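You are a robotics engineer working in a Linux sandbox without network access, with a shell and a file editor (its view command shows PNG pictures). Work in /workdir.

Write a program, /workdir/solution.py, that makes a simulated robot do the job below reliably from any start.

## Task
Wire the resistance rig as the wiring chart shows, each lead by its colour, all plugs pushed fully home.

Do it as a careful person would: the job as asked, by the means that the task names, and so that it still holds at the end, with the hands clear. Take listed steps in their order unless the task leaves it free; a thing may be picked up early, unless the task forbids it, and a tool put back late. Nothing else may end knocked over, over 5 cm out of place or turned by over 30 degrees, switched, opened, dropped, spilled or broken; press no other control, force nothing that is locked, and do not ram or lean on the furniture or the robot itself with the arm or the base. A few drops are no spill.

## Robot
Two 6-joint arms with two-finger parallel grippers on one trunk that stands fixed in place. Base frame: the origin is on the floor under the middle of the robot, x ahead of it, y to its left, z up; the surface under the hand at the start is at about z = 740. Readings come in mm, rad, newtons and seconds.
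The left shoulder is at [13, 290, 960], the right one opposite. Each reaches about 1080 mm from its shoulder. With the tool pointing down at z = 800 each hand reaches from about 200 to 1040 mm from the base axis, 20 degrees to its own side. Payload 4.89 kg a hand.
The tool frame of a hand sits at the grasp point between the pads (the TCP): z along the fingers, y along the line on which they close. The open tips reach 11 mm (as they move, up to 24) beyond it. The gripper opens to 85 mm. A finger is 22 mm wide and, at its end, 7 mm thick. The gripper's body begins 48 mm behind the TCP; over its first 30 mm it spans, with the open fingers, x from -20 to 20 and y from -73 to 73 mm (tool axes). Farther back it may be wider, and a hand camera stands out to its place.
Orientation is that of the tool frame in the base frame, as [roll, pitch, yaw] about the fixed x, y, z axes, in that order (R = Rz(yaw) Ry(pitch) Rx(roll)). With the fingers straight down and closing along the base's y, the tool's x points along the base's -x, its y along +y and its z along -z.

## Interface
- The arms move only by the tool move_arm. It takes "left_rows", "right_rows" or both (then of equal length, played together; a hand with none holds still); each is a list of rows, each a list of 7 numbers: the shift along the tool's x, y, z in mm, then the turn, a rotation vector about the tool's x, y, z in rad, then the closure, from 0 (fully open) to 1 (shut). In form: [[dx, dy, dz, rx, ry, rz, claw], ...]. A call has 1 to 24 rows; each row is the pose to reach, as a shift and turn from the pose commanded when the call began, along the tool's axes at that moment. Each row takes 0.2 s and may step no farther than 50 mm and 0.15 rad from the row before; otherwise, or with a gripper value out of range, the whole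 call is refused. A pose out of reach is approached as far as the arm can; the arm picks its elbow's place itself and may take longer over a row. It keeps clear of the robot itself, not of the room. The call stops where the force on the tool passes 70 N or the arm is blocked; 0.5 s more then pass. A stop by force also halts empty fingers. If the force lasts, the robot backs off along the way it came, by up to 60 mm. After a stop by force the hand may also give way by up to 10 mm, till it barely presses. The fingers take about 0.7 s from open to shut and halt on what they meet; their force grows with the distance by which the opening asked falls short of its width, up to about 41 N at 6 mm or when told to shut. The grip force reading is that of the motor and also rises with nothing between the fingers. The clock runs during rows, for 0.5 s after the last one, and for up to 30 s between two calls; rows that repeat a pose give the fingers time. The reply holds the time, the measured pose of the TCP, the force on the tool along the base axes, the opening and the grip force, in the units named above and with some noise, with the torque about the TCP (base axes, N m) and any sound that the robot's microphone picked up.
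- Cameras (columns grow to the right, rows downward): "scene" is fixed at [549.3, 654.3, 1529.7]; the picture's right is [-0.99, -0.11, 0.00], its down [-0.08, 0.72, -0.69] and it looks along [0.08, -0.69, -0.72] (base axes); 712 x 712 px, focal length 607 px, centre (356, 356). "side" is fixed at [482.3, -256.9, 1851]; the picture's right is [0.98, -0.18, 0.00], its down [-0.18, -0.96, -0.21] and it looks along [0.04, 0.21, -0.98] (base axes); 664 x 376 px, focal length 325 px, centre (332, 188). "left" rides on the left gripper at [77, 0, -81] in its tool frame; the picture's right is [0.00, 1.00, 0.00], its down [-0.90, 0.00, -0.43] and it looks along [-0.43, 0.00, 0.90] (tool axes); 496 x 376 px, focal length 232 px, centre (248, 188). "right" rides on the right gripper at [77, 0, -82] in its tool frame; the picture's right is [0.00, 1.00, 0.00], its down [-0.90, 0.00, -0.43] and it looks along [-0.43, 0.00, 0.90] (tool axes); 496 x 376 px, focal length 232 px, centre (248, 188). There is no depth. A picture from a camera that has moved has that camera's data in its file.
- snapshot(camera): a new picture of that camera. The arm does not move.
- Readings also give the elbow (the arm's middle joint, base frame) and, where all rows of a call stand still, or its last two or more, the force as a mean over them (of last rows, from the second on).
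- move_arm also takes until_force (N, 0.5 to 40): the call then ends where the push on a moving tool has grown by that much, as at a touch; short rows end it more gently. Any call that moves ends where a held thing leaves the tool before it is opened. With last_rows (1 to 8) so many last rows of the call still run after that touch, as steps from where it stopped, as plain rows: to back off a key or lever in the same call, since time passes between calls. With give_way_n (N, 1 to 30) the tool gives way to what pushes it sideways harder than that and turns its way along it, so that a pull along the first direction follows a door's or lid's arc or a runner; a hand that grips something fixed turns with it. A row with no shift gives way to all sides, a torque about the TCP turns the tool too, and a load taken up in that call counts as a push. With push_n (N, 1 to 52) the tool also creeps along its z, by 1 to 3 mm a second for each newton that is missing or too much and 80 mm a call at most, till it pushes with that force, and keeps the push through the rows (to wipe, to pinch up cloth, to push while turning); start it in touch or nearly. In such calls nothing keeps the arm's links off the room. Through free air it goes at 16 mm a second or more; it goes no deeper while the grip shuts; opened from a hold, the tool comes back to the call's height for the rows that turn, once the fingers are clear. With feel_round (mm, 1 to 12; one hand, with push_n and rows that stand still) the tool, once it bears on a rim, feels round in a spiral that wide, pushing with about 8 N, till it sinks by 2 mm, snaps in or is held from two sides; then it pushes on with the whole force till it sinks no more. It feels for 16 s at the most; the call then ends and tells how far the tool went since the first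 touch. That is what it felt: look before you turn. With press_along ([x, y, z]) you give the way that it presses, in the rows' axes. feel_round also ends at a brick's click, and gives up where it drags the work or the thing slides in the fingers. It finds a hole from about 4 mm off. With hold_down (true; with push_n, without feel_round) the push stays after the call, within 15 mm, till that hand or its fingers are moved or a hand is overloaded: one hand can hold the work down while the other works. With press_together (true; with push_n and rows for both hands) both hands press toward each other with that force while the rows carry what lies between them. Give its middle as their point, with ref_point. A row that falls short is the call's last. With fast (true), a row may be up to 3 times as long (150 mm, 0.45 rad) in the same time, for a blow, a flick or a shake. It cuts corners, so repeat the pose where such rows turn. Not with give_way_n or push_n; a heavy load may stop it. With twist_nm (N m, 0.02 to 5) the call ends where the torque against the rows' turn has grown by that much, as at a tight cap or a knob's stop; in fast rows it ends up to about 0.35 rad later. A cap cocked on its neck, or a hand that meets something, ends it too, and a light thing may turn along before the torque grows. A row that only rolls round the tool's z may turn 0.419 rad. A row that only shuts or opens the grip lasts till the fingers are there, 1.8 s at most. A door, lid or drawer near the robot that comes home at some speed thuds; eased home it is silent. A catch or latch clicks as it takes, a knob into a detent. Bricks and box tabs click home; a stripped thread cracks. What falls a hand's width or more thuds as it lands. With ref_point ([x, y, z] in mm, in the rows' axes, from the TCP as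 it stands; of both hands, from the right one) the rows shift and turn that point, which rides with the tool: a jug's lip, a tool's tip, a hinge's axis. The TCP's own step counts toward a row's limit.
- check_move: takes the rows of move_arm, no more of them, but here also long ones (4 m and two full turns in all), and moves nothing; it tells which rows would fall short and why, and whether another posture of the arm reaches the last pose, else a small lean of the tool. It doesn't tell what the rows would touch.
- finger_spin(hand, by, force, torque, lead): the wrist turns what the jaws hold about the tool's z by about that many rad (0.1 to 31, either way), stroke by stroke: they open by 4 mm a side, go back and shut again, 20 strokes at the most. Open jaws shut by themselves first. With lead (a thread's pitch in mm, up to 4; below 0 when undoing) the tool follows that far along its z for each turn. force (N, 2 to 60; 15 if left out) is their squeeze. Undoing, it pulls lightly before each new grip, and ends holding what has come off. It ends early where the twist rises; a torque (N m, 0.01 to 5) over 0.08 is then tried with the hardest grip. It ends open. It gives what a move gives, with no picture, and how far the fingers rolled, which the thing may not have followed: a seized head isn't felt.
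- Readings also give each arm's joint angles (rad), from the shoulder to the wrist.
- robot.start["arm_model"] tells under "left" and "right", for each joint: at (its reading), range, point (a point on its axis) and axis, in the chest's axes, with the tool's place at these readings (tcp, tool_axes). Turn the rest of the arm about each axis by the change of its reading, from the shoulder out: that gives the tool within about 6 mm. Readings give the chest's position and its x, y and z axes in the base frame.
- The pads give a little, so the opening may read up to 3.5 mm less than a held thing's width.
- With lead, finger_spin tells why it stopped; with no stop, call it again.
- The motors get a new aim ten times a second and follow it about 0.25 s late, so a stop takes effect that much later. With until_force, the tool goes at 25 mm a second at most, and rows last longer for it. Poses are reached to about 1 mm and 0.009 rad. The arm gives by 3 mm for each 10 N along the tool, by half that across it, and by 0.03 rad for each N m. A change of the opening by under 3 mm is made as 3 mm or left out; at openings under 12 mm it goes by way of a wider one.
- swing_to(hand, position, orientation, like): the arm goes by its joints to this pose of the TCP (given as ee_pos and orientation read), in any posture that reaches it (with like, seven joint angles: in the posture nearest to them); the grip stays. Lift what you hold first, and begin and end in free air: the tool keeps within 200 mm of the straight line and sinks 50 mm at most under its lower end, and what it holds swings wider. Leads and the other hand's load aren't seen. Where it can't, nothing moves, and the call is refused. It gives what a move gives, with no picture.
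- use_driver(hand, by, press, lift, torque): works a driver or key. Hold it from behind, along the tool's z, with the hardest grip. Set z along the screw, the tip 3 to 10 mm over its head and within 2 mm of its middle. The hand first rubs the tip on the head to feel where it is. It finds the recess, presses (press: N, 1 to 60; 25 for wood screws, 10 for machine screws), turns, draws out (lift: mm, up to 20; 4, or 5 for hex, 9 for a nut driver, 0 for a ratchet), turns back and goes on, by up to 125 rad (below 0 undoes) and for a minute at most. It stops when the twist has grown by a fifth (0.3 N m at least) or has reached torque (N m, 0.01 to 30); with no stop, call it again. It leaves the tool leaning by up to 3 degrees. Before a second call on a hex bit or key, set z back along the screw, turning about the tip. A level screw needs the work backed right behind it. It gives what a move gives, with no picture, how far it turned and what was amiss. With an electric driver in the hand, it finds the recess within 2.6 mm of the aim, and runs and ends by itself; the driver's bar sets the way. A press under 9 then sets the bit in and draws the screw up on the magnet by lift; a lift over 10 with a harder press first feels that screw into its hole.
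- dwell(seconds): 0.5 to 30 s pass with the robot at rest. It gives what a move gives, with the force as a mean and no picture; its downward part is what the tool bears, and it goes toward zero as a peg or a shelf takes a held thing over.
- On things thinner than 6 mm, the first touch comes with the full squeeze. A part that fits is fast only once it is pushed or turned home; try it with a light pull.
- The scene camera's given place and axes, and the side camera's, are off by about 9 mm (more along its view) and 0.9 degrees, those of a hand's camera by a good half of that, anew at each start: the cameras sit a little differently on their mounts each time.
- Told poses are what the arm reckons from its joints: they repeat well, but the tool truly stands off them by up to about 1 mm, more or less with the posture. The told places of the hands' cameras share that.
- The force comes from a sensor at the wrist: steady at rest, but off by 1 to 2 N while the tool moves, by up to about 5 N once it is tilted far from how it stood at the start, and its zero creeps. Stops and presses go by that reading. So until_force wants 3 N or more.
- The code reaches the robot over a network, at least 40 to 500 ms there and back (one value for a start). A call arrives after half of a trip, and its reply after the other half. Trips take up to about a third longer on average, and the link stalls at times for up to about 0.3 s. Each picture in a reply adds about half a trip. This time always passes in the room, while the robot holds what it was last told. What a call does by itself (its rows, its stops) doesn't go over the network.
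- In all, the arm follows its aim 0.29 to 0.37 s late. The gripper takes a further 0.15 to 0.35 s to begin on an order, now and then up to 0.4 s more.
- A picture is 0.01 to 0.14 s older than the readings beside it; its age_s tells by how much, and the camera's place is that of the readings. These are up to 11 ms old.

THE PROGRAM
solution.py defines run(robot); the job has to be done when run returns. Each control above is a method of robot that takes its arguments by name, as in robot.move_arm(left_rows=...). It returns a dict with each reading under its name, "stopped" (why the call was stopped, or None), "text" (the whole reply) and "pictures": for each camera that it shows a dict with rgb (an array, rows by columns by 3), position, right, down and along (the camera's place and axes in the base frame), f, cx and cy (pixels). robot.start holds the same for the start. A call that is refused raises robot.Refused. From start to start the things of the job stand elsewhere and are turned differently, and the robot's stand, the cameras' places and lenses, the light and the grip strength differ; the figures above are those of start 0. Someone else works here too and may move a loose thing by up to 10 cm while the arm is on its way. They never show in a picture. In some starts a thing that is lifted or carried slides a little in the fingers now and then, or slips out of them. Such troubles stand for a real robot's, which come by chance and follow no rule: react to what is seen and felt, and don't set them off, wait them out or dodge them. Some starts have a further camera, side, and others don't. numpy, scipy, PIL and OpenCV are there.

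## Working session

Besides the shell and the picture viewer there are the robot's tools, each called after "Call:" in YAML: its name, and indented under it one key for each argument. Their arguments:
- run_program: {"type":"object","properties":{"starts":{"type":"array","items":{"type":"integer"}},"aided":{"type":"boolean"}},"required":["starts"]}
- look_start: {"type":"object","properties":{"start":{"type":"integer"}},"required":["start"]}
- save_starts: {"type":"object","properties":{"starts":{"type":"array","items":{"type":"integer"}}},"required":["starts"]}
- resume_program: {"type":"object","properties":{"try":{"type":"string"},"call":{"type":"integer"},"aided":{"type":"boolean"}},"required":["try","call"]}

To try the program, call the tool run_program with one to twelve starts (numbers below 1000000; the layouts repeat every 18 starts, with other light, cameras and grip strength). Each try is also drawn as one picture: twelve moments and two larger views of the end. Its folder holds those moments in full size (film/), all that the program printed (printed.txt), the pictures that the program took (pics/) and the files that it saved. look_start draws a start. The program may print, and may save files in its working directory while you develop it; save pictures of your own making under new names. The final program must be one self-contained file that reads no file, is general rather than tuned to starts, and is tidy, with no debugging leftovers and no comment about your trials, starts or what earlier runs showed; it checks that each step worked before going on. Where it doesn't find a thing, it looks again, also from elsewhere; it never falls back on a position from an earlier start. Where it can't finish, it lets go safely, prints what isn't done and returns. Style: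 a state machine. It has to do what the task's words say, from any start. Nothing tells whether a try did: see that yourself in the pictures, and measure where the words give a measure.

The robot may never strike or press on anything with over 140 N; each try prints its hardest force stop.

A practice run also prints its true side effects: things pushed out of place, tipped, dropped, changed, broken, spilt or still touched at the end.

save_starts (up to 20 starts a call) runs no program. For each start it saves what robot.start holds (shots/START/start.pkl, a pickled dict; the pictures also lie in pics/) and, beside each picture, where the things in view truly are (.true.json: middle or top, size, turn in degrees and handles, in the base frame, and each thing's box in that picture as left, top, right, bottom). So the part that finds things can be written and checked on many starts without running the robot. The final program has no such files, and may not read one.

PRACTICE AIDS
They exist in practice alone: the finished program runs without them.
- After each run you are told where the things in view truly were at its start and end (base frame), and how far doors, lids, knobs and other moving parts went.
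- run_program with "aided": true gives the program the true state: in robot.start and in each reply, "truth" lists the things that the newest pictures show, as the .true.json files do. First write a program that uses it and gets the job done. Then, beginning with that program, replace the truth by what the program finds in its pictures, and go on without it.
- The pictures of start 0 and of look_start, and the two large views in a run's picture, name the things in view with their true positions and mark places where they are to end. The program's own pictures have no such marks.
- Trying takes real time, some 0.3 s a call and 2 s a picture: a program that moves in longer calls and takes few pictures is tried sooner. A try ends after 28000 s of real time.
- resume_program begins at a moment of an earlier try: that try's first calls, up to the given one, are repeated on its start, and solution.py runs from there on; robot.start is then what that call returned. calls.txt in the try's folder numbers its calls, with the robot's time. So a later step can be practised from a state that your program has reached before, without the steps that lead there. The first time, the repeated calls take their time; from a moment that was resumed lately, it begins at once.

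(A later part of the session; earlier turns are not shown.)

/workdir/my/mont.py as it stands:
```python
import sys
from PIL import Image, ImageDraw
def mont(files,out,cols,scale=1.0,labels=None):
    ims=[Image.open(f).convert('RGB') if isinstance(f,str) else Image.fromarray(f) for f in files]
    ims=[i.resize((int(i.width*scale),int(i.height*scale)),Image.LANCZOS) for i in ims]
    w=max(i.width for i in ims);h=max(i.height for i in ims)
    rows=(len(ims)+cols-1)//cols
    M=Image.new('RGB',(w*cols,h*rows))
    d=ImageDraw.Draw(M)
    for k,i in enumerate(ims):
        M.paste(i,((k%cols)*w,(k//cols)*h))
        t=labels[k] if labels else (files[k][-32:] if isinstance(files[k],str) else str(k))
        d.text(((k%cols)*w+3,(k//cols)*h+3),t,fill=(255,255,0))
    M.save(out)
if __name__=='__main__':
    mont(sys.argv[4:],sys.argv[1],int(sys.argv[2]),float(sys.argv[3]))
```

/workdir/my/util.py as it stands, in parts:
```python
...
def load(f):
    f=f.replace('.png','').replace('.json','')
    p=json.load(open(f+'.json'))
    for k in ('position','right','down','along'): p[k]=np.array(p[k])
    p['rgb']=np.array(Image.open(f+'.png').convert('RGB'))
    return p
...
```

```bash
cd /workdir; cat src/c_chart.py src/d_plug.py src/h_hand.py; cat my/util.py my/t.py
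```

```text
# ---------------------------------------------------------------- the chart

def groups(places):
    """Sizes of the clusters into which sorted places along a line fall."""
    gaps = np.abs(np.diff(places))
    return tuple(np.diff([-1, *np.nonzero(gaps > 1.5 * np.median(gaps))[0], len(gaps)]))


def read_chart(view, grouping):
    """The lead colour at each terminal of the chart, from left to right, or None.

    A line across the paper just under the terminals cuts ten wires, two of each colour."""
    rgb = cv2.GaussianBlur(view.rgb[:view.clear_rows], (1, 3), 0)
    pale = rgb.min(2)
    white = np.median(rgb[pale > np.percentile(pale, 80)], 0)
    paper = ndimage.grey_closing((rgb / white).min(2), size=(1, 13))
    cover = colour_cover(rgb / white / np.maximum(paper, 0.05)[..., None])
    ink = np.stack([cover[colour] * (paper > 0.75) for colour in COLOURS], -1)
    height, width = paper.shape
    columns = np.arange(width)[::-1]
    votes = {}
    for slope in np.arange(-0.15, 0.151, 0.015):
        for row in range(height):
            line = ink[np.clip(np.round(row + slope * (columns - width / 2)).astype(int), 0, height - 1), columns]
            marks = [span for span, in ndimage.find_objects(ndimage.label(line.max(1) > 0.35)[0])]
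            if len(marks) != SOCKET_COUNT or groups([span.start + span.stop for span in marks]) != grouping:
                continue
            wiring = tuple(COLOURS[line[span].sum(0).argmax()] for span in marks)
            if all(wiring.count(colour) == 2 for colour in COLOURS):
                votes[wiring] = votes.get(wiring, 0) + 1
    best = max(votes, key=votes.get, default=None)
    return best if best and votes[best] >= max(5, 0.8 * sum(votes.values())) else None


# ---------------------------------------------------------------- leads and plugs

class Plug:
    """A plug's colour, the middle of its barrel and the way its pin points."""

    def __init__(self, colour, middle, yaw, score=0.0):
        self.colour, self.middle, self.yaw, self.score = colour, np.array(middle, float), wrap(yaw), score

    def local(self, points):
        """Level coordinates of points along the plug and across it."""
        offset = points - self.middle
        return offset @ heading(self.yaw), offset @ heading(self.yaw + np.pi / 2)


class Patch:
    """Views resampled on a level plane, and how far each lead colour covers each of its cells."""

    def __init__(self, views, origin, yaw, along, across, step, keep=None):
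        self.origin, self.yaw, self.step = origin, yaw, step
        self.along, self.across = np.arange(*along, step), np.arange(*across, step)
        self.points = grid(origin, heading(yaw), self.along, heading(yaw + np.pi / 2), self.across)
        nearest = np.full(self.points.shape[:2], np.inf)
        relative = np.ones(self.points.shape, np.float32)
        for view in views:
            rgb = view.sample(view.rgb, self.points)
            seen = np.isfinite(rgb).all(2) & (view.project(self.points)[..., 1] < view.clear_rows)
            if keep:
                seen &= keep(self.points)
            if seen.sum() < 100:
                continue
            distance = np.where(seen, np.linalg.norm(self.points - view.position, axis=2), np.inf)
            relative[distance < nearest] = self.relative_to_ground(rgb, seen)[distance < nearest]
            nearest = np.minimum(nearest, distance)
        self.seen = np.isfinite(nearest)
        self.cover = colour_cover(relative)

    def relative_to_ground(self, rgb, seen):
        """Colours divided by that of the bench around, which takes out colour cast and shade."""
        pale = rgb[seen].min(1)
        balanced = np.nan_to_num(rgb / np.median(rgb[seen][pale >= np.median(pale)], 0)).astype(np.float32)
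        size = int(31 / self.step) | 1
        ground = cv2.medianBlur(balanced.min(2) * seen, 5)
        ground = cv2.morphologyEx(ground, cv2.MORPH_CLOSE, np.ones((size, size), np.uint8))
        return balanced / np.maximum(ground, 0.05)[..., None]

    def mask(self, colour):
        return self.cover[colour] > 0.33

    def others(self, colour):
        """Cells covered by the other leads, without the dark fringe along this one."""
        fringe = ndimage.binary_dilation(self.mask(colour), iterations=int(round(2 / self.step)))
        tinted = np.any([self.mask(other) for other in LEAD_TINTS if other != colour], 0)
        return tinted if colour == "black" else tinted | (self.cover["black"] > 0.55) & ~fringe

    def find_plugs(self, colour):
        """Plugs of this colour that lie on the plane, the clearest first."""
        own = self.cover[colour].astype(np.float32)
        hidden = np.max([self.cover[other] for other in COLOURS if other != colour], 0).astype(np.float32)
        thick = cv2.GaussianBlur(own, (0, 0), 4 / self.step)
        half, slack = int(46 / self.step), int(12 / self.step)
        padded = [np.pad(layer, half + slack) for layer in (own, hidden)]
        turns = np.arange(48) * np.pi / 24
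        templates = [plug_template(turn, half, self.step) for turn in turns]
        found = []
        for i, j in peaks(thick, 0.5, int(15 / self.step))[:12]:
            window, cut = (layer[i:i + 2 * (half + slack) + 1, j:j + 2 * (half + slack) + 1] for layer in padded)
            scores = np.array([cv2.matchTemplate(window, inside - outside, cv2.TM_CCORR)
                               + 0.5 * cv2.matchTemplate(cut, inside, cv2.TM_CCORR) for inside, outside in templates])
            k, di, dj = np.unravel_index(scores.argmax(), scores.shape)
            at = np.clip([i + di - slack, j + dj - slack], 0, np.array(own.shape) - 1)
            found.append(Plug(colour, self.points[tuple(at)], self.yaw + turns[k], scores.max()))
        plugs = []
        for plug in sorted(found, key=lambda plug: -plug.score):
            if plug.score > 0.55 and all(np.linalg.norm(plug.middle - other.middle) > 12 for other in plugs):
                plugs.append(plug)
        return plugs


@lru_cache(maxsize=None)
def plug_template(turn, half, step):
    """Weights for where a plug seen from above shows its colour, and where it does not."""
    cells = np.arange(-half, half + 1) * step
    along = cells[:, None] * np.cos(turn) + cells[None, :] * np.sin(turn)
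    across = np.abs(cells[None, :] * np.cos(turn) - cells[:, None] * np.sin(turn))
    barrel = (np.abs(along) < BARREL_END) & (across < PLUG_RADIUS - 0.5)
    tail = (along < -BARREL_END) & (along > BOOT_END - 12) & (across < np.where(along > BOOT_END, 3.5, 1.8))
    flanks = (np.abs(along) < BARREL_END) & (across > PLUG_RADIUS + 1.5) & (across < PLUG_RADIUS + 5)
    shoulders = (along < -BARREL_END - 3) & (along > BOOT_END) & (across > 5.5) & (across < 9)
    ahead = (along > BARREL_END + 2) & (along < PIN_TIP + 10) & (across < 7) & ((across > 2.5) | (along > PIN_TIP + 2))
    inside = 0.8 * barrel / barrel.sum() + 0.2 * tail / tail.sum()
    outside = 0.3 * flanks / flanks.sum() + 0.15 * shoulders / shoulders.sum() + 0.4 * ahead / ahead.sum()
    return inside.astype(np.float32), outside.astype(np.float32)


def outline_distance(view, patch, cells, middle, direction):
    """How far the chosen cells of a patch lie outside the outline of a plug's coloured parts."""
    side = unit(np.cross(UP, direction))
    turns = np.arange(20)[:, None] * np.pi / 10
    circle = np.cos(turns) * side + np.sin(turns) * np.cross(direction, side)
    distance = np.inf
    for ends in (((BARREL_END, PLUG_RADIUS), (-BARREL_END, PLUG_RADIUS)), ((-BARREL_END, 4.4), (BOOT_END, 2.9)),
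                 ((BOOT_END, 2.0), (BOOT_END - 10, 2.0))):
        rims = np.vstack([middle + at * direction + radius * circle for at, radius in ends])
        flat = view.on_plane(view.project(rims), patch.origin)[:, :2]
        edges = ConvexHull(flat).equations
        distance = np.minimum(distance, (patch.points[cells][:, :2] @ edges[:, :2].T + edges[:, 2]).max(1))
    return distance


def fit_outline(view, patch, colour, pose, spread, usable=True):
    """Fit the parameters of pose(parameters) -> (middle, direction) to a plug's outline in the patch.

    spread is how far each is expected from zero. Returns them and the misfit that is left."""
    values = np.zeros(len(spread))
    cells = patch.seen & usable & ~patch.others(colour)
    for _ in range(2):
        middle, direction = pose(values)
        near = cells.copy()
        near[cells] = np.abs(outline_distance(view, patch, cells, middle, direction)) < 4
        near &= (patch.points - middle) @ direction > BOOT_END - 4
        if near.sum() < 100:
            return values, 1.0
        shown = np.clip((patch.cover[colour][near] - 0.2) / 0.6, 0, 1)

        def misfit(trial):
            model = expit(-outline_distance(view, patch, near, *pose(trial)) / 0.5)
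            return np.r_[model - shown, 0.5 * trial / spread]

        fit = least_squares(misfit, values, x_scale=spread, diff_step=None, max_nfev=15)
        values = fit.x
    return values, float(np.sqrt(np.mean(fit.fun ** 2)))


def refine_plug(view, patch, plug):
    """The pose of a lying plug from a close view, and the misfit."""
    def pose(values):
        return plug.middle + [values[0], values[1], 0], heading(plug.yaw + values[2])

    values, misfit = fit_outline(view, patch, plug.colour, pose, np.array([5, 5, 0.2]))
    return Plug(plug.colour, pose(values)[0], plug.yaw + values[2], plug.score), misfit


# ---------------------------------------------------------------- moving

class Hand:
    """One arm: its commanded pose, its latest readings and its camera."""

    def __init__(self, robot, side):
        self.robot, self.side = robot, side
        self.sign = 1.0 if side == "left" else -1.0
        self.mount = np.zeros(6)
        self.claw = 0.0
        self.read(robot.start)
        self.aim, self.aim_axes = self.position, self.axes

    def read(self, reply):
        self.position = np.array(reply[self.side + "_ee_pos"], float)
        self.axes = Rotation.from_euler("xyz", reply[self.side + "_orientation"]).as_matrix()
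        self.force = np.array(reply[self.side + "_contact_force"], float)
        self.width = reply[self.side + "_grip_width"]

    def poses_to(self, waypoints, step):
        """Poses along straight lines through the waypoints, one for each row."""
        poses, point, axes = [], self.aim, self.aim_axes
        for goal, goal_axes in waypoints:
            turn = Rotation.from_matrix(axes.T @ goal_axes).as_rotvec()
            count = int(np.ceil(max(np.linalg.norm(goal - point) / step, np.linalg.norm(turn) / 0.12, 1)))
            poses += [(point + (goal - point) * k / count, axes @ Rotation.from_rotvec(turn * k / count).as_matrix())
                      for k in range(1, count + 1)]
            point, axes = goal, goal_axes
        return poses

    def rows(self, poses):
        return [[*map(float, self.aim_axes.T @ (point - self.aim)),
                 *map(float, Rotation.from_matrix(self.aim_axes.T @ axes).as_rotvec()), self.claw]
                for point, axes in poses]

    def follow(self, waypoints, step=45.0, hold=0, **options):
        """Go through the waypoints; returns why the arm stopped, or None."""
        poses = self.poses_to(waypoints, step)
        poses += poses[-1:] * hold
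        for first in range(0, len(poses), 24):
            part = poses[first:first + 24]
            self.reply = self.robot.move_arm(**{self.side + "_rows": self.rows(part)}, **options)
            self.read(self.reply)
            self.aim, self.aim_axes = part[-1]
            log(self)
            if self.reply["stopped"] or np.linalg.norm(self.position - self.aim) > 8:
                self.aim, self.aim_axes = self.position, self.axes
                return self.reply["stopped"]
        return None

    def go(self, point, axes=None, **options):
        return self.follow([(np.array(point, float), self.aim_axes if axes is None else axes)], **options)

    def look(self):
        reply = self.robot.snapshot(camera=self.side)
        return View(reply["pictures"][self.side], self.side, self.mount)

def say(*a):
    with open('log.txt','a') as f: print(*a,file=f)
def log(h):
    say(h.side,'aim',np.round(h.aim,1),'err',np.round(h.position-h.aim,1),np.round(Rotation.from_matrix(h.axes@h.aim_axes.T).as_rotvec(),3),'F',h.force,'w',h.width,h.reply[h.side+'_finger_force'],(h.reply['stopped'] or '')[:150],'t',h.reply['clock'],[l for l in h.reply['text'].split('\n')[19:] if 'chest' not in l and 'allow' not in l and 'stopped' not in l])
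import json,numpy as np,cv2,sys,glob,os
from PIL import Image
sys.path.insert(0,'/workdir/my')
from mont import mont
def load(f):
    f=f.replace('.png','').replace('.json','')
    p=json.load(open(f+'.json'))
    for k in ('position','right','down','along'): p[k]=np.array(p[k])
    p['rgb']=np.array(Image.open(f+'.png').convert('RGB'))
    return p
def proj(p,P):
    d=np.asarray(P,float)-p['position'];z=d@p['along']
    return np.stack([p['cx']+p['f']*(d@p['right'])/z,p['cy']+p['f']*(d@p['down'])/z],-1)
def ray(p,uv):
    d=p['along']+(uv[0]-p['cx'])/p['f']*p['right']+(uv[1]-p['cy'])/p['f']*p['down']
    return d/np.linalg.norm(d)
def onz(p,uv,z):
    d=ray(p,uv);return p['position']+d*(z-p['position'][2])/d[2]
def tri(obs):
    A=np.zeros((3,3));b=np.zeros(3)
    for p,uv in obs:
        d=ray(p,uv);M=np.eye(3)-np.outer(d,d);A+=M;b+=M@p['position']
    X=np.linalg.solve(A,b)
    return X,[np.round(proj(p,X)-uv,1) for p,uv in obs]
def warp(p,O,U,V,ur,vr,s):
    u,v=np.meshgrid(np.arange(ur[0],ur[1],1/s),np.arange(vr[0],vr[1],1/s))
    P=np.array(O)+u[...,None]*np.array(U)+v[...,None]*np.array(V)
    q=(proj(p,P)-0.5).astype(np.float32)
    return cv2.remap(p['rgb'],q[...,0],q[...,1],cv2.INTER_CUBIC)
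def paint(patch,plugs=(),scale=1):
    col=dict(red=(255,0,0),yellow=(255,220,0),green=(0,170,0),blue=(0,60,255),black=(0,0,0))
    im=np.full(patch.seen.shape+(3,),255.0)
    for c,v in col.items():
        a=(patch.cover[c]*(patch.cover[c]>0.2))[...,None];im=im*(1-a)+a*np.array(v)
    im[~patch.seen]=200
    im=cv2.resize(im.astype(np.uint8),None,fx=scale,fy=scale)
    H=lambda y:np.array([np.cos(y),np.sin(y),0])
    def px(P):
        d=P-patch.origin
        return (int((d@H(patch.yaw+np.pi/2)-patch.across[0])/patch.step*scale),int((d@H(patch.yaw)-patch.along[0])/patch.step*scale))
    for p in plugs:
        cv2.line(im,px(p.middle),px(p.middle+32*H(p.yaw)),(255,0,255),1);cv2.circle(im,px(p.middle),2,(255,255,255),-1)
    return np.ascontiguousarray(im[::-1,::-1])
from util import *
import pickle,time
exec(''.join(open(f'src/{n}.py').read() for n in ('a_geom','b_sock','c_chart','d_plug')))
for s in (8,3,4,5):
  for side in ('left','right'):
    fs=sorted(f for f in glob.glob(f'runs/004_start{s}/pics/*{side}.png') if '000_' not in f)
    v=View(load(fs[7]),side);v.clear_rows=215;t=time.time()
    r=read_chart(v,(2,2,4,2));print(s,side,r and ''.join(c[0] if c!='black' else 'k' for c in r),'%.1f'%(time.time()-t),end='; ')
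print()
C={0: (743, -86), 1: (845, -36), 2: (795, 119),3:(695,-88), 4: (695, 13), 5: (799, -35), 6: (702, 56), 7: (743, 18), 8: (900, 67), 9: (750, 58), 10: (746, 113), 11: (794, 106), 12: (740, -87), 13: (844, 4), 14: (743, -34), 15: (893, -34), 16: (845, 110), 17: (695, -35)}
ims=[]
for s,(f,c) in C.items():
    V=[View(load(f'shots/{s}/pics/000_{k}'),k) for k in ('left','right')]
    for v in V:v.clear_rows=218
    t=time.time()
    P=Patch(V,np.array([f,c,746.5]),0,(-335,-8),(-620,620),1.0)
    plugs=[p for k in COLOURS for p in P.find_plugs(k)]
    T={}
    for g in glob.glob(f'shots/{s}/pics/*.true.json'):
        for a in json.load(open(g))['things']:
            if 'plug' in a['name']:T[(a['name'].split()[0],tuple(a['centre']))]=np.radians(a['yaw']+90)
    o=[];used=set()
    for (k,cen),yaw in T.items():
        m=[p for p in plugs if p.colour==k and np.linalg.norm(p.middle-cen)<22]
        if not m:o.append(f'MISS {k}{cen}');continue
        used.add(id(m[0]))
        if abs(wrap(m[0].yaw-yaw))>0.2:o.append(f'YAW {k} {wrap(m[0].yaw-yaw):.2f}')
    o+=[f'FALSE {p.colour} {p.middle[:2]} {p.score:.2f}' for p in plugs if id(p) not in used]
    print(s,'%.1fs'%(time.time()-t),'min score %.2f'%min(p.score for p in plugs),o)
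    ims.append(paint(P,plugs))
mont([ims[k] for k in (0,2,4,7,14,16)],'my/a.png',2,0.7)
```

```bash
cd /workdir; cat solution.py | tail -150
```

```text
    return origin + rows[:, None, None] * row_axis + columns[None, :, None] * column_axis


def peaks(score, threshold, size):
    top = (score > threshold) & (score == ndimage.maximum_filter(score, size))
    return sorted(zip(*np.nonzero(top)), key=lambda at: -score[at])


# ---------------------------------------------------------------- sockets

def ring_candidates(view, z, yaw=0.0):
    """Places at height z where the view shows a pale upright ring on a darker face."""
    pale = view.rgb.min(2)
    xs, ys = np.arange(560.0, 1040.0, 1.5), np.arange(-700.0, 700.0, 1.5)
    centres = grid(z * UP, heading(0), xs, heading(np.pi / 2), ys)
    across = heading(yaw + np.pi / 2)

    def circle(radius):
        turns = np.arange(10) * np.pi / 5
        return np.stack([view.sample(pale, centres + radius * (np.cos(a) * across + np.sin(a) * UP))
                         for a in turns])

    ring, face, hole = circle(6.3), circle(13.5), view.sample(pale, centres)
    level = ring.mean(0) + 10
    contrast = (ring.min(0) - np.sort(face, 0)[-2]) / level
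    score = np.nan_to_num(np.minimum(contrast, 2 * (ring.mean(0) - hole) / level + 0.1))
    return [centres[at] for at in peaks(score, 0.12, 13)]


def locate_ring(view, guess, yaw, reach=6.0):
    """The pixel at the middle of the socket ring near guess, or None if it is not seen whole."""
    step, half = 0.25, 12.0
    across = heading(yaw + np.pi / 2)
    span = np.arange(-half - reach, half + reach + step / 2, step)
    patch = view.sample(view.rgb.min(2), grid(guess, UP, span, across, span))
    if np.isnan(patch).any():
        return None
    core = np.arange(-half, half + step / 2, step)
    radius = np.hypot(core[:, None], core[None, :])
    blur = 0.7 * np.linalg.norm(guess - view.position) / view.f / step
    model = cv2.GaussianBlur(((radius < RING_RADIUS) & (radius > 2.7)).astype(np.float32), (0, 0), blur)
    match = cv2.matchTemplate(patch, model, cv2.TM_CCOEFF_NORMED, mask=(radius < half).astype(np.float32))
    match = np.nan_to_num(match, posinf=0, neginf=0)
    i, j = np.unravel_index(match.argmax(), match.shape)
    if match[i, j] < 0.85 or not (0 < i < len(match) - 1 and 0 < j < len(match) - 1):
        return None
    shift = [k + 0.5 * (a - c) / (a - 2 * b + c)
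             for k, (a, b, c) in ((i, match[i - 1:i + 2, j]), (j, match[i, j - 1:j + 2]))]
    return view.project(guess + (shift[0] * step - reach) * UP + (shift[1] * step - reach) * across)


# ---------------------------------------------------------------- moving

class Hand:
    """One arm: its commanded pose, its latest readings and its camera."""

    def __init__(self, robot, side):
        self.robot, self.side = robot, side
        self.sign = 1.0 if side == "left" else -1.0
        self.mount = np.zeros(6)
        self.claw = 0.0
        self.read(robot.start)
        self.aim, self.aim_axes = self.position, self.axes

    def read(self, reply):
        self.position = np.array(reply[self.side + "_ee_pos"], float)
        self.axes = Rotation.from_euler("xyz", reply[self.side + "_orientation"]).as_matrix()
        self.force = np.array(reply[self.side + "_contact_force"], float)
        self.width = reply[self.side + "_grip_width"]

    def poses_to(self, waypoints, step):
        """Poses along straight lines through the waypoints, one for each row."""
        poses, point, axes = [], self.aim, self.aim_axes
        for goal, goal_axes in waypoints:
            turn = Rotation.from_matrix(axes.T @ goal_axes).as_rotvec()
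            count = int(np.ceil(max(np.linalg.norm(goal - point) / step, np.linalg.norm(turn) / 0.12, 1)))
            poses += [(point + (goal - point) * k / count, axes @ Rotation.from_rotvec(turn * k / count).as_matrix())
                      for k in range(1, count + 1)]
            point, axes = goal, goal_axes
        return poses

    def rows(self, poses):
        return [[*map(float, self.aim_axes.T @ (point - self.aim)),
                 *map(float, Rotation.from_matrix(self.aim_axes.T @ axes).as_rotvec()), self.claw]
                for point, axes in poses]

    def follow(self, waypoints, step=45.0, hold=0, **options):
        """Go through the waypoints; returns why the arm stopped, or None."""
        poses = self.poses_to(waypoints, step)
        poses += poses[-1:] * hold
        for first in range(0, len(poses), 24):
            part = poses[first:first + 24]
            self.reply = self.robot.move_arm(**{self.side + "_rows": self.rows(part)}, **options)
            self.read(self.reply)
            self.aim, self.aim_axes = part[-1]
            log(self)
            if self.reply["stopped"] or np.linalg.norm(self.position - self.aim) > 8:
                self.aim, self.aim_axes = self.position, self.axes
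                return self.reply["stopped"]
        return None

    def go(self, point, axes=None, **options):
        return self.follow([(np.array(point, float), self.aim_axes if axes is None else axes)], **options)

    def look(self):
        reply = self.robot.snapshot(camera=self.side)
        return View(reply["pictures"][self.side], self.side, self.mount)

def say(*a):
    with open('log.txt','a') as f: print(*a,file=f)
def log(h):
    say(h.side,'aim',np.round(h.aim,1),'err',np.round(h.position-h.aim,1),np.round(Rotation.from_matrix(h.axes@h.aim_axes.T).as_rotvec(),3),'F',h.force,'w',h.width,h.reply[h.side+'_finger_force'],(h.reply['stopped'] or '')[:150],'t',h.reply['clock'],[l for l in h.reply['text'].split('\n')[19:] if 'chest' not in l and 'allow' not in l and 'stopped' not in l])

S=np.array([[794.2,y,776.4] for y in (305.19,245.1,126.,73.97,-36.97,-89.03,-140.99,-193.08,-320.08,-380.08)])
TILT=0.15
def pick(h,c,yaw):
    d=heading(yaw);tip=np.array([c[0],c[1],746.5])+29*d
    A=tool_axes(yaw,TILT)
    p=tip-d*(18+15.5+3);p[2]=766.2
    h.claw=1-27/85
    h.follow([(np.r_[h.aim[:2],max(h.aim[2],860)],h.aim_axes),(p+UP*70,A)],hold=1)
    h.go(p,step=20,hold=1)
    h.claw=1;h.go(p,hold=2)
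    return A.T@(tip-p)
def insert(h,pin,s):
    A=tool_axes(0,TILT);p=s-A@pin
    h.go(p+[-25,0,20],A,step=25)
    h.go(p+[-5,0,0],step=15,hold=2)
    h.go(p+[27,0,0],step=3,until_force=22)
    h.claw=1-24/85;h.go(h.position,hold=2)
    h.go(h.aim+[-10,0,80])
def lay(h,O,top,Q,u):
    A=tool_axes(0,TILT)
    q=np.array([Q[0]+60,Q[1],740+top]);u=heading(u)
    h.go(np.r_[h.aim[:2]+[0,0],740+top*.6],A,step=25);O.look()
    h.go(np.r_[h.aim[:2],740+top+30],A,step=25);O.look();h.look()
    h.go(q+UP*30,step=20,hold=3);O.look();h.look();h.robot.snapshot(camera='scene')
    h.go(q-UP*40+u*20,step=10);O.look()
    h.go(q-UP*150+u*130,step=15);O.look()
def run(robot):
    L,R=Hand(robot,'left'),Hand(robot,'right')
    R.go([640,-600,980],tool_axes(np.pi/2,1.0))
    pin=pick(L,[671,-198],np.radians(-1))
    lay(L,R,450,[680,-50],np.pi*.9)
    insert(L,pin,S[2]);R.look()
    L.go([600,0,1000],tool_axes());L.look()
    pin=pick(L,[698,22],np.radians(-1))
    lay(L,R,590,[680,-130],np.pi)
    insert(L,pin,S[1]);R.look()
    L.go([600,0,1000],tool_axes());L.look()
```

```bash
cd /workdir; rm -f my/*.png; sed -i "s/min(p.score for p in plugs)/min([p.score for p in plugs],default=0)/" my/t.py; python3 my/t.py 2>&1 | cut -c1-260
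```

```text
8 left rkryybgkbg 0.3; 8 right rkryybgkbg 0.3; 3 left rkryybgkbg 0.3; 3 right rkryybgkbg 0.3; 4 left rkryybgkbg 0.3; 4 right rkryybgkbg 0.3; 5 left rkryybgkbg 0.3; 5 right rkryybgkbg 0.3; 
0 1.1s min score 0.68 []
1 0.8s min score 0.59 ['MISS black(768.0, -238.0, 746.0)', 'MISS blue(738.0, -449.0, 746.0)', 'MISS green(777.0, 116.0, 746.0)', 'FALSE blue [ 711. -459.] 0.59']
2 0.8s min score 0.74 ['MISS yellow(734.0, 506.0, 746.0)']
3 0.9s min score 0.69 ['FALSE black [ 615. -121.] 0.69']
4 0.9s min score 0.76 []
5 0.9s min score 0.79 ['MISS yellow(721.0, 249.0, 746.0)', 'MISS green(711.0, 182.0, 746.0)']
6 0.9s min score 0.70 []
7 1.0s min score 0.72 []
8 0.3s min score 0.00 ['MISS red(757.0, -103.0, 746.0)', 'MISS red(786.0, -184.0, 746.0)', 'MISS yellow(826.0, 334.0, 746.0)', 'MISS yellow(828.0, 244.0, 746.0)', 'MISS black(763.0, 148.0, 746.0)', 'MISS black(825.0, -50.0, 746.0)', 'MISS blue(831.0, -299.0, 7
9 0.9s min score 0.60 ['MISS blue(714.0, -364.0, 746.0)', 'YAW green -0.28']
10 0.9s min score 0.71 []
11 0.9s min score 0.81 ['MISS black(740.0, -91.0, 746.0)']
12 1.0s min score 0.58 ['FALSE black [ 490. -250.] 0.58']
13 0.8s min score 0.73 ['MISS black(717.0, -4.0, 746.0)', 'MISS blue(758.0, -272.0, 746.0)', 'MISS blue(785.0, -358.0, 746.0)']
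14 1.0s min score 0.67 []
15 0.9s min score 0.60 ['MISS black(843.0, -138.0, 746.0)', 'MISS green(827.0, 232.0, 746.0)', 'MISS green(816.0, 143.0, 746.0)', 'FALSE green [791. 151.] 0.60']
16 1.0s min score 0.74 []
17 0.9s min score 0.68 []
```

View /workdir/start0/pics/000_scene.png

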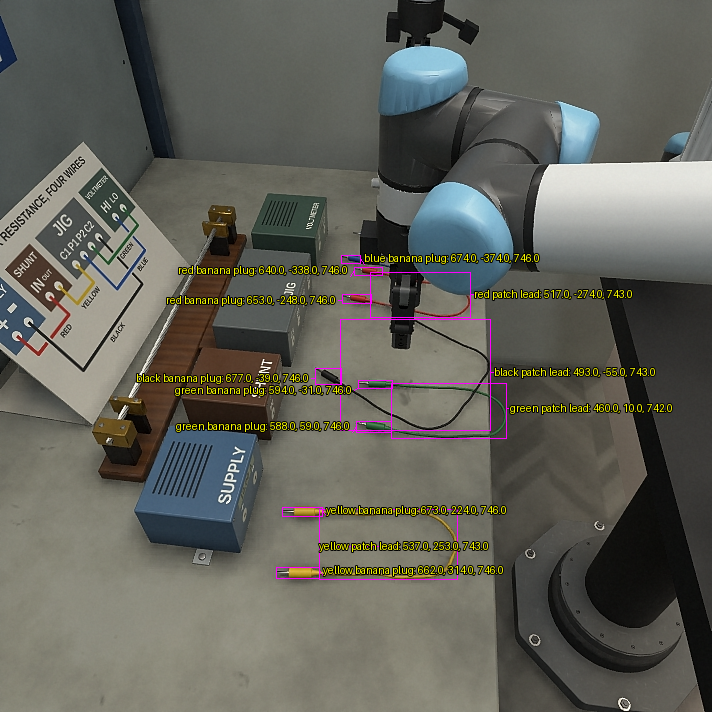

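View /workdir/my/a.png

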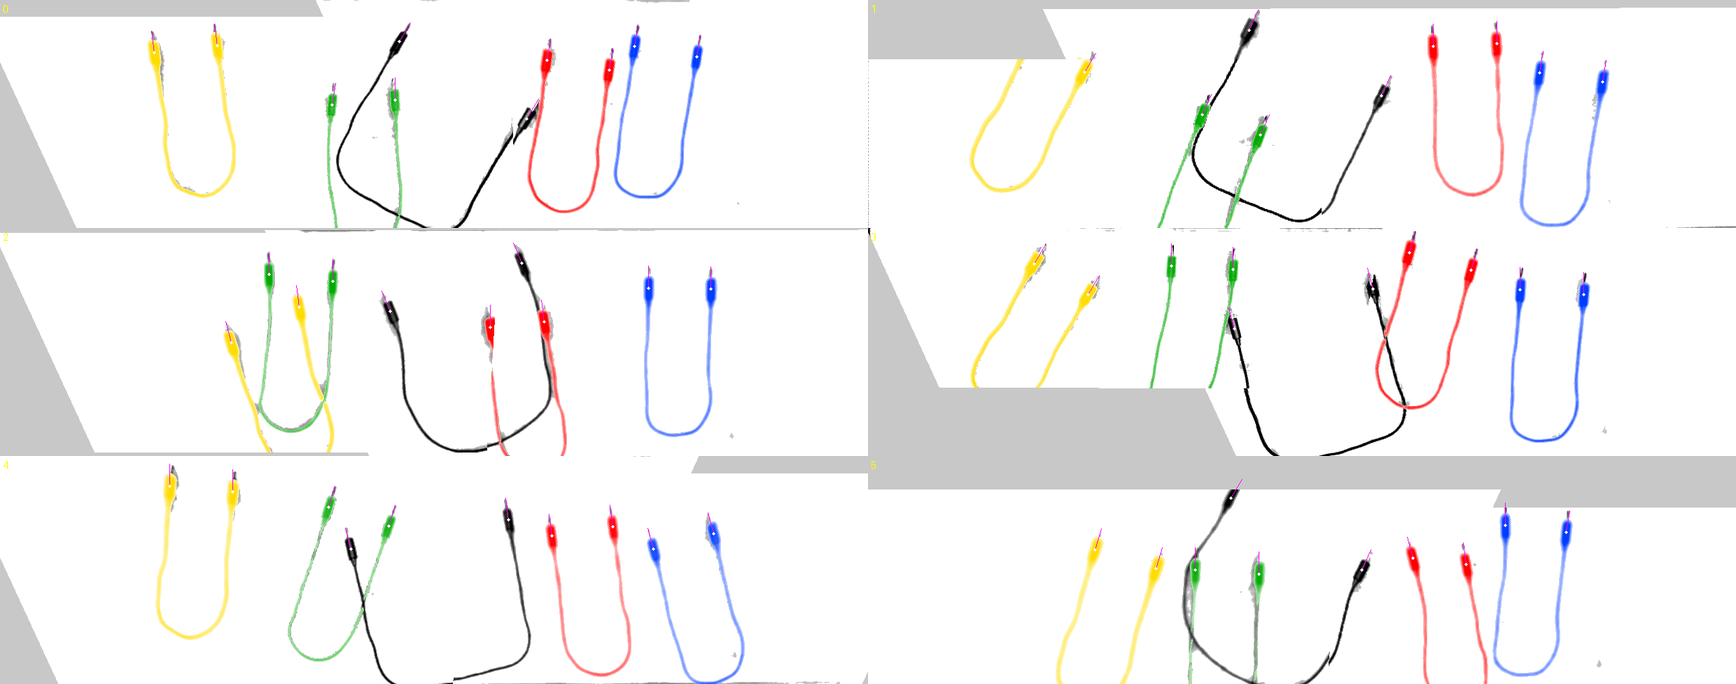

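```bash
cd /workdir; cat runs/005_start5/log.txt | cut -c1-220 | head -50; cat runs/005_start5/calls.txt | head -5 | cut -c1-200
```

```text
left aim [ 600.  500. 1050.] err [-0.5  0.7 -0.6] [-0.002  0.     0.   ] F [ 0.  -0.6  0. ] w 85.2 0.1  t 2.7 []
right aim [ 719.6 -338.9  836.2] err [-0.6  0.6 -0.2] [ 0.     0.001 -0.002] F [0.8 0.2 1. ] w 27.2 0.1  t 5.8 []
right aim [ 719.6 -338.9  766.2] err [0.2 0.4 0.3] [ 0.001 -0.001 -0.002] F [ 0.9 -0.2  0.4] w 27.2 0.0  t 7.6 []
right aim [ 719.6 -338.9  766.2] err [0.2 0.4 0.2] [ 0.001 -0.001 -0.002] F [ 0.8 -0.3  0.4] w 12.8 28.2  t 9.3 []
right aim [ 732.7 -320.1  826.1] err [0.  0.6 0. ] [-0.002 -0.     0.   ] F [ 1.2 -0.5  0.6] w 12.8 28.2  t 11.3 []
right aim [ 752.7 -320.1  796.1] err [ 0.3  0.4 -0.3] [-0.002 -0.     0.   ] F [0.4 0.  0. ] w 12.8 28.0  t 13.1 []
right aim [ 757.7 -320.1  796.1] err [-0.2  0.2 -0.3] [-0.002 -0.     0.   ] F [ 1.3 -0.1 -0.1] w 12.8 28.0  t 14.5 []
right aim [ 759.7 -320.1  796.1] err [-0.3  0.6 -0.1] [-0.002 -0.     0.   ] F [0.5 0.  0.6] w 12.8 27.2  t 15.8 []
right aim [ 761.7 -320.1  796.1] err [-0.1 -0.  -0.3] [-0.002 -0.     0.   ] F [ 0.6 -0.4 -0.2] w 12.8 27.6  t 17.1 []
right aim [ 764.7 -320.1  796.1] err [-0.7  0.1 -0.3] [-0.004  0.001 -0.002] F [-1.9 -1.  -0.1] w 12.8 28.0  t 18.4 []
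right aim [ 767.7 -320.1  796.1] err [-0.9 -0.  -0.3] [-0.004  0.001 -0.002] F [-1.9 -1.4  0.4] w 12.8 27.6  t 19.7 []
right aim [ 770.7 -320.1  796.1] err [-0.6  0.1 -0.5] [-0.004  0.001 -0.   ] F [-2.2 -1.3  0.6] w 12.8 27.9  t 21.1 []
right aim [ 773.7 -320.1  796.1] err [-2.1  0.1 -0.1] [-0.004  0.007 -0.002] F [-7.8 -1.6  1.7] w 12.8 27.8  t 22.4 []
right aim [ 775.7 -320.1  796.1] err [-3.4 -0.1 -0.1] [-0.002  0.009 -0.001] F [-11.   -0.5   2.2] w 12.8 27.8  t 23.7 []
right aim [ 777.7 -320.1  796.1] err [-4.6 -0.  -0.1] [-0.002  0.012  0.   ] F [-15.   -1.    3.1] w 12.8 27.6  t 25.0 []
right aim [ 779.7 -320.1  796.1] err [-2.5  0.1 -0.2] [-0.002  0.007 -0.001] F [-7.4 -1.1  1.3] w 12.8 27.7  t 26.3 ['heard: snap']
right aim [ 781.7 -320.1  796.1] err [-4.4  0.1 -0.1] [-0.002  0.01  -0.001] F [-15.6  -0.9   3.6] w 12.8 27.8  t 27.6 []
right aim [ 777.3 -320.   796. ] err [0.3 0.1 0.1] [-0.     0.002 -0.   ] F [ 1.  -0.4 -0.3] w 23.6 0.1  t 29.0 []
right aim [ 767.3 -320.   876. ] err [-0.5  0.3 -0.2] [-0.     0.002 -0.   ] F [ 1.   0.9 -0.3] w 23.6 0.2  t 30.2 []
right aim [ 600. -500. 1050.] err [0.4 0.1 0.1] [-0.002 -0.007  0.002] F [ 1.2 -0.4  0.4] w 23.6 0.0  t 32.5 []
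left aim [ 663.5 -197.9  836.2] err [ 0.3 -0.4 -0.2] [-0.004  0.     0.003] F [-0.4  0.1  0.4] w 26.8 0.0  t 37.9 []
left aim [ 663.5 -197.9  766.2] err [-0.   0.1 -0.1] [-0.004  0.     0.003] F [-0.6 -0.4  0.2] w 26.8 0.0  t 39.7 []
left aim [ 663.5 -197.9  766.2] err [0.1 0.1 0. ] [-0.006  0.     0.003] F [-0.6 -0.3  0.7] w 12.8 28.0  t 41.7 []
left aim [732.7 305.2 826.1] err [-0.6 -0.3 -0.5] [ 0.002  0.002 -0.   ] F [-0.5 -1.3 -0.2] w 12.8 27.4  t 47.3 []
left aim [732.7 305.2 826.1] err [-0.6 -0.4 -0.5] [ 0.004  0.002 -0.   ] F [-0.3 -1.1  0.1] w 12.8 27.7  t 48.2 []
left aim [752.7 305.2 796.1] err [-0.5  0.4 -0.1] [ 0.004  0.002 -0.   ] F [-1.2 -0.7  0.4] w 12.8 27.5  t 50.0 []
left aim [757.7 305.2 796.1] err [-0.3  0.1  0. ] [ 0.004  0.002 -0.   ] F [-0.5 -0.2  0.5] w 12.8 28.1  t 51.4 []
left aim [759.7 305.2 796.1] err [ 0.  -0.5 -0.3] [ 0.004  0.002 -0.   ] F [-0.8 -0.2  0. ] w 12.8 28.4  t 52.7 []
left aim [761.7 305.2 796.1] err [-0.1 -0.3 -0.4] [ 0.002  0.002 -0.   ] F [-1.  -0.9 -0.7] w 12.8 27.8  t 54.0 []
left aim [764.7 305.2 796.1] err [-1.  -0.2 -0.4] [ 0.002  0.003 -0.001] F [-3.1 -2.   0.2] w 12.8 27.9  t 55.3 []
left aim [767.7 305.2 796.1] err [-0.3 -0.3 -0.5] [ 0.002  0.003 -0.   ] F [-3.4 -1.4 -0.1] w 12.8 28.0  t 56.6 []
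left aim [770.7 305.2 796.1] err [-0.7 -0.4 -0.4] [ 0.002  0.003 -0.   ] F [-4.4 -1.5  0.1] w 12.8 27.6  t 57.9 []
left aim [773.7 305.2 796.1] err [-2.4 -0.3 -0.4] [ 0.002  0.01  -0.001] F [-8.4 -1.8 -0.1] w 12.8 28.1  t 59.2 []
left aim [775.7 305.2 796.1] err [-3.5 -0.6 -0.3] [0.004 0.01  0.002] F [-11.9  -0.3   2.6] w 12.8 28.0  t 60.5 []
left aim [777.7 305.2 796.1] err [-4.7 -0.3 -0.3] [0.004 0.012 0.002] F [-15.2  -0.1   3.5] w 12.8 28.0  t 61.8 []
left aim [779.7 305.2 796.1] err [-2.7 -0.4 -0.4] [0.004 0.009 0.001] F [-11.3  -0.3   1.9] w 12.8 28.1  t 63.1 ['heard: snap']
left aim [781.7 305.2 796.1] err [-4.6 -0.4 -0.3] [0.004 0.014 0.001] F [-18.9   0.5   3.1] w 12.8 28.2  t 64.4 []
left aim [777.1 304.8 795.8] err [0.2 0.1 0.1] [-0.001  0.001  0.002] F [-1.2 -0.6  0. ] w 23.6 0.1  t 65.8 []
left aim [767.1 304.8 875.8] err [-0.1  0.4  0.1] [-0.001 -0.001  0.002] F [-0.7 -0.2 -0.4] w 23.6 0.1  t 67.0 []
left aim [ 600.  100. 1000.] err [ 0.  -0.2  0.7] [ 0.004 -0.003  0.004] F [-0.2  0.2  0.2] w 23.6 0.1  t 69.3 []
1 2.7 s move_arm
2 5.8 s move_arm
3 5.8 s snapshot
4 7.6 s move_arm
5 7.6 s snapshot
```

View /workdir/runs/006_start5/film.png

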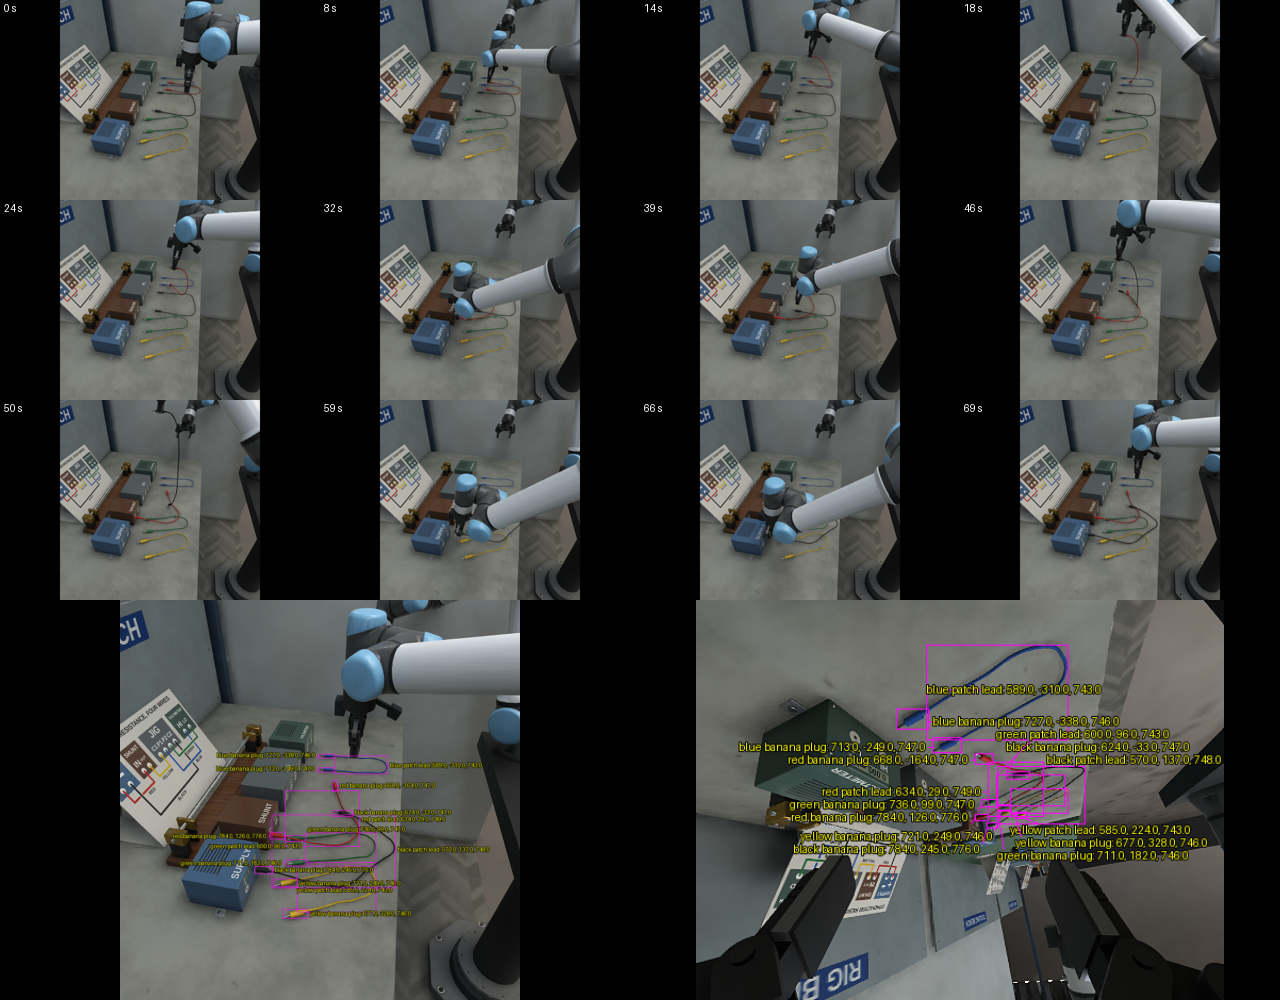

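```bash
cd /workdir; rm -f my/*.png; ls runs/005_start5/pics/*.png | xargs -n1 basename | tr '\n' ' '; ls runs/006_start5/pics/*.png | xargs -n1 basename | tr '\n' ' '; python3 my/mont.py my/a.png 3 1.0 runs/005_start5/pics/{004,008,011,028,032}_right.png runs/005_start5/pics/069_left.png
```

```text
000_left.png 000_right.png 000_scene.png 000_side.png 004_right.png 006_right.png 008_right.png 011_right.png 013_right.png 028_right.png 030_right.png 032_right.png 033_scene.png 037_left.png 039_left.png 041_left.png 045_left.png 047_left.png 062_left.png 064_left.png 066_left.png 067_scene.png 069_left.png 070_scene.png 000_left.png 000_right.png 000_scene.png 000_side.png 008_right.png 010_right.png 011_left.png 013_right.png 014_left.png 015_scene.png 017_right.png 020_right.png 027_right.png 029_left.png 036_right.png 038_right.png 039_left.png 041_right.png 042_left.png 043_scene.png 045_right.png 047_right.png 055_right.png 057_left.png 
```

View /workdir/my/a.png

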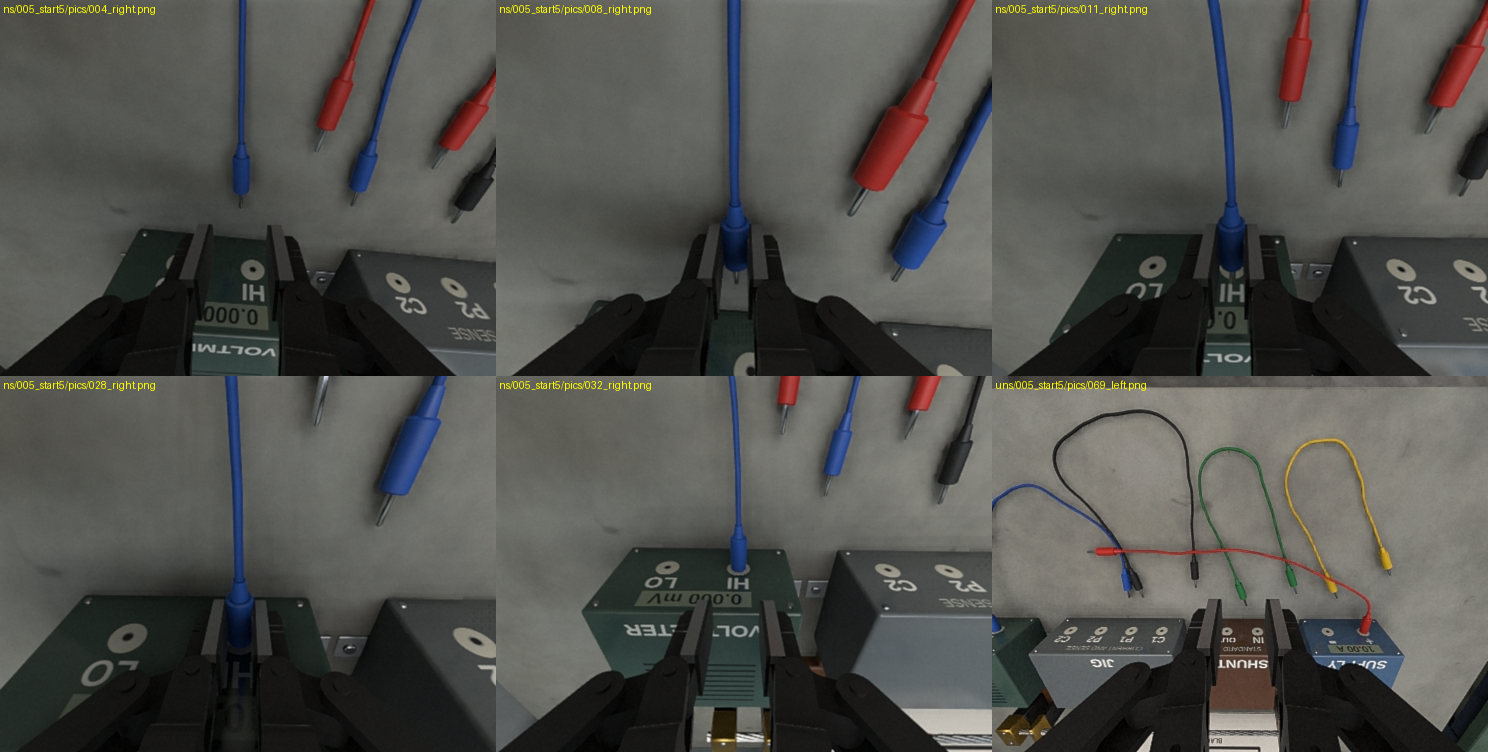

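```bash
cd /workdir; cat > my/t.py <<'E'
from util import *
import pickle
from scipy.spatial.transform import Rotation as R
for side in ('left',):
  fs=sorted(f for f in glob.glob(f'runs/004_start5/pics/*{side}.png'))
  for f in fs:
    p=load(f);C=np.column_stack([p['right'],p['down'],p['along']])
    M=np.array([[0,1,0],[-.903,0,-.43],[-.43,0,.903]]).T
    A=C@M.T;t=p['position']-A@[77,0,-81]
    r,pi,y=R.from_matrix(A@np.diag([-1,1,-1])).as_euler('xyz')
    print(f[-12:],np.round(t-[794,-37,0]),np.round([y,-pi,r],2))
for s in (0,8,11):
  d=pickle.load(open(f'shots/{s}/start.pkl','rb'))
  print(d['chest position'],d['left_ee_pos'],d['right_ee_pos'])
print(d['arm_model']['left']);print(list(d))
E
python3 my/t.py; rm -f my/*.png; python3 - <<'E'
from PIL import Image
a=Image.open('/workdir/runs/006_start5/pics/015_scene.png');b=Image.open('/workdir/runs/005_start5/pics/033_scene.png');c=Image.open('/workdir/runs/005_start5/pics/067_scene.png')
o=Image.new('RGB',(1500,600))
o.paste(a.crop((250,0,550,360)).resize((500,600)),(0,0));o.paste(b.crop((200,50,500,410)).resize((500,600)),(500,0));o.paste(c.crop((150,200,450,560)).resize((500,600)),(1000,0));o.save('/workdir/my/a.png')
E
```

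```text
000_left.png [-252.  176. 1038.] [0. 0. 0.]
002_left.png [-215.  237.  962.] [ 0.    0.65 -0.  ]
010_left.png [-66. 239. 851.] [-0.7   0.35  0.  ]
012_left.png [-46. 129. 832.] [-0.    0.35  0.35]
014_left.png [-45. 130. 817.] [-0.   0.2  0. ]
017_left.png [-45. 130. 831.] [ 0.    0.35 -0.35]
019_left.png [-66.  20. 852.] [ 0.7   0.35 -0.  ]
022_left.png [-56. 130. 891.] [ 0.    0.95 -0.  ]
024_left.png [134.   0. 991.] [ 0.    0.95 -0.  ]
026_left.png [-125.  130.  962.] [ 0.    0.01 -0.  ]
029_left.png [-126.  330.  962.] [ 0.    0.01 -0.  ]
[-0.1, -0.0, 959.9] [551.4, 100.4, 1030.4] [572.5, -430.0, 1081.0]
[-0.1, -0.1, 960.0] [553.1, 263.9, 1049.6] [543.0, -142.4, 1089.7]
[0.0, -0.1, 960.0] [615.7, 438.5, 1052.5] [530.9, -179.6, 1059.3]
{'at': [-0.27716, 0.13526, 0.0, 1.65789, 1.79228, 1.57115, -0.27611], 'range': [[-2.96706, 2.96706], [-1.65806, 1.95477], [0.0, 0.0], [0.03491, 2.86234], [-1.15192, 4.76475], [-2.96706, 2.96706], [-3.05433, 3.05433]], 'point': [[60.0, 420.0, 0.0], [97.8, 287.3, 0.0], [97.8, 287.3, 0.0], [117.0, 429.0, 421.1], [484.8, 533.6, 334.7], [519.6, 411.4, 334.7], [615.6, 438.8, 234.6]], 'axis': [[0.0, 0.0, -1.0], [-0.2737, 0.9618, 0.0], [0.0, 0.0, 0.0], [-0.2737, 0.9618, 0.0], [0.2737, -0.9618, 0.0], [0.9618, 0.2737, -0.0009], [0.0009, 0.0, 1.0]], 'slides': [False, False, False, False, False, False, False], 'tcp': [615.5, 438.8, 92.5], 'tool_axes': [[-1.0, -0.0012, 0.0009], [-0.0012, 1.0, 0.0], [-0.0009, 0.0, -1.0]]}
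['stopped', 'text', 'clock', 'left_ee_pos', 'left_orientation', 'left_contact_force', 'left_ft_torque', 'left_grip_width', 'left_finger_force', 'left_joint angles', 'left_elbow', 'right_ee_pos', 'right_orientation', 'right_contact_force', 'right_ft_torque', 'right_grip_width', 'right_finger_force', 'right_joint angles', 'right_elbow', 'chest position', 'chest axes', 'pictures', 'arm_model']
```

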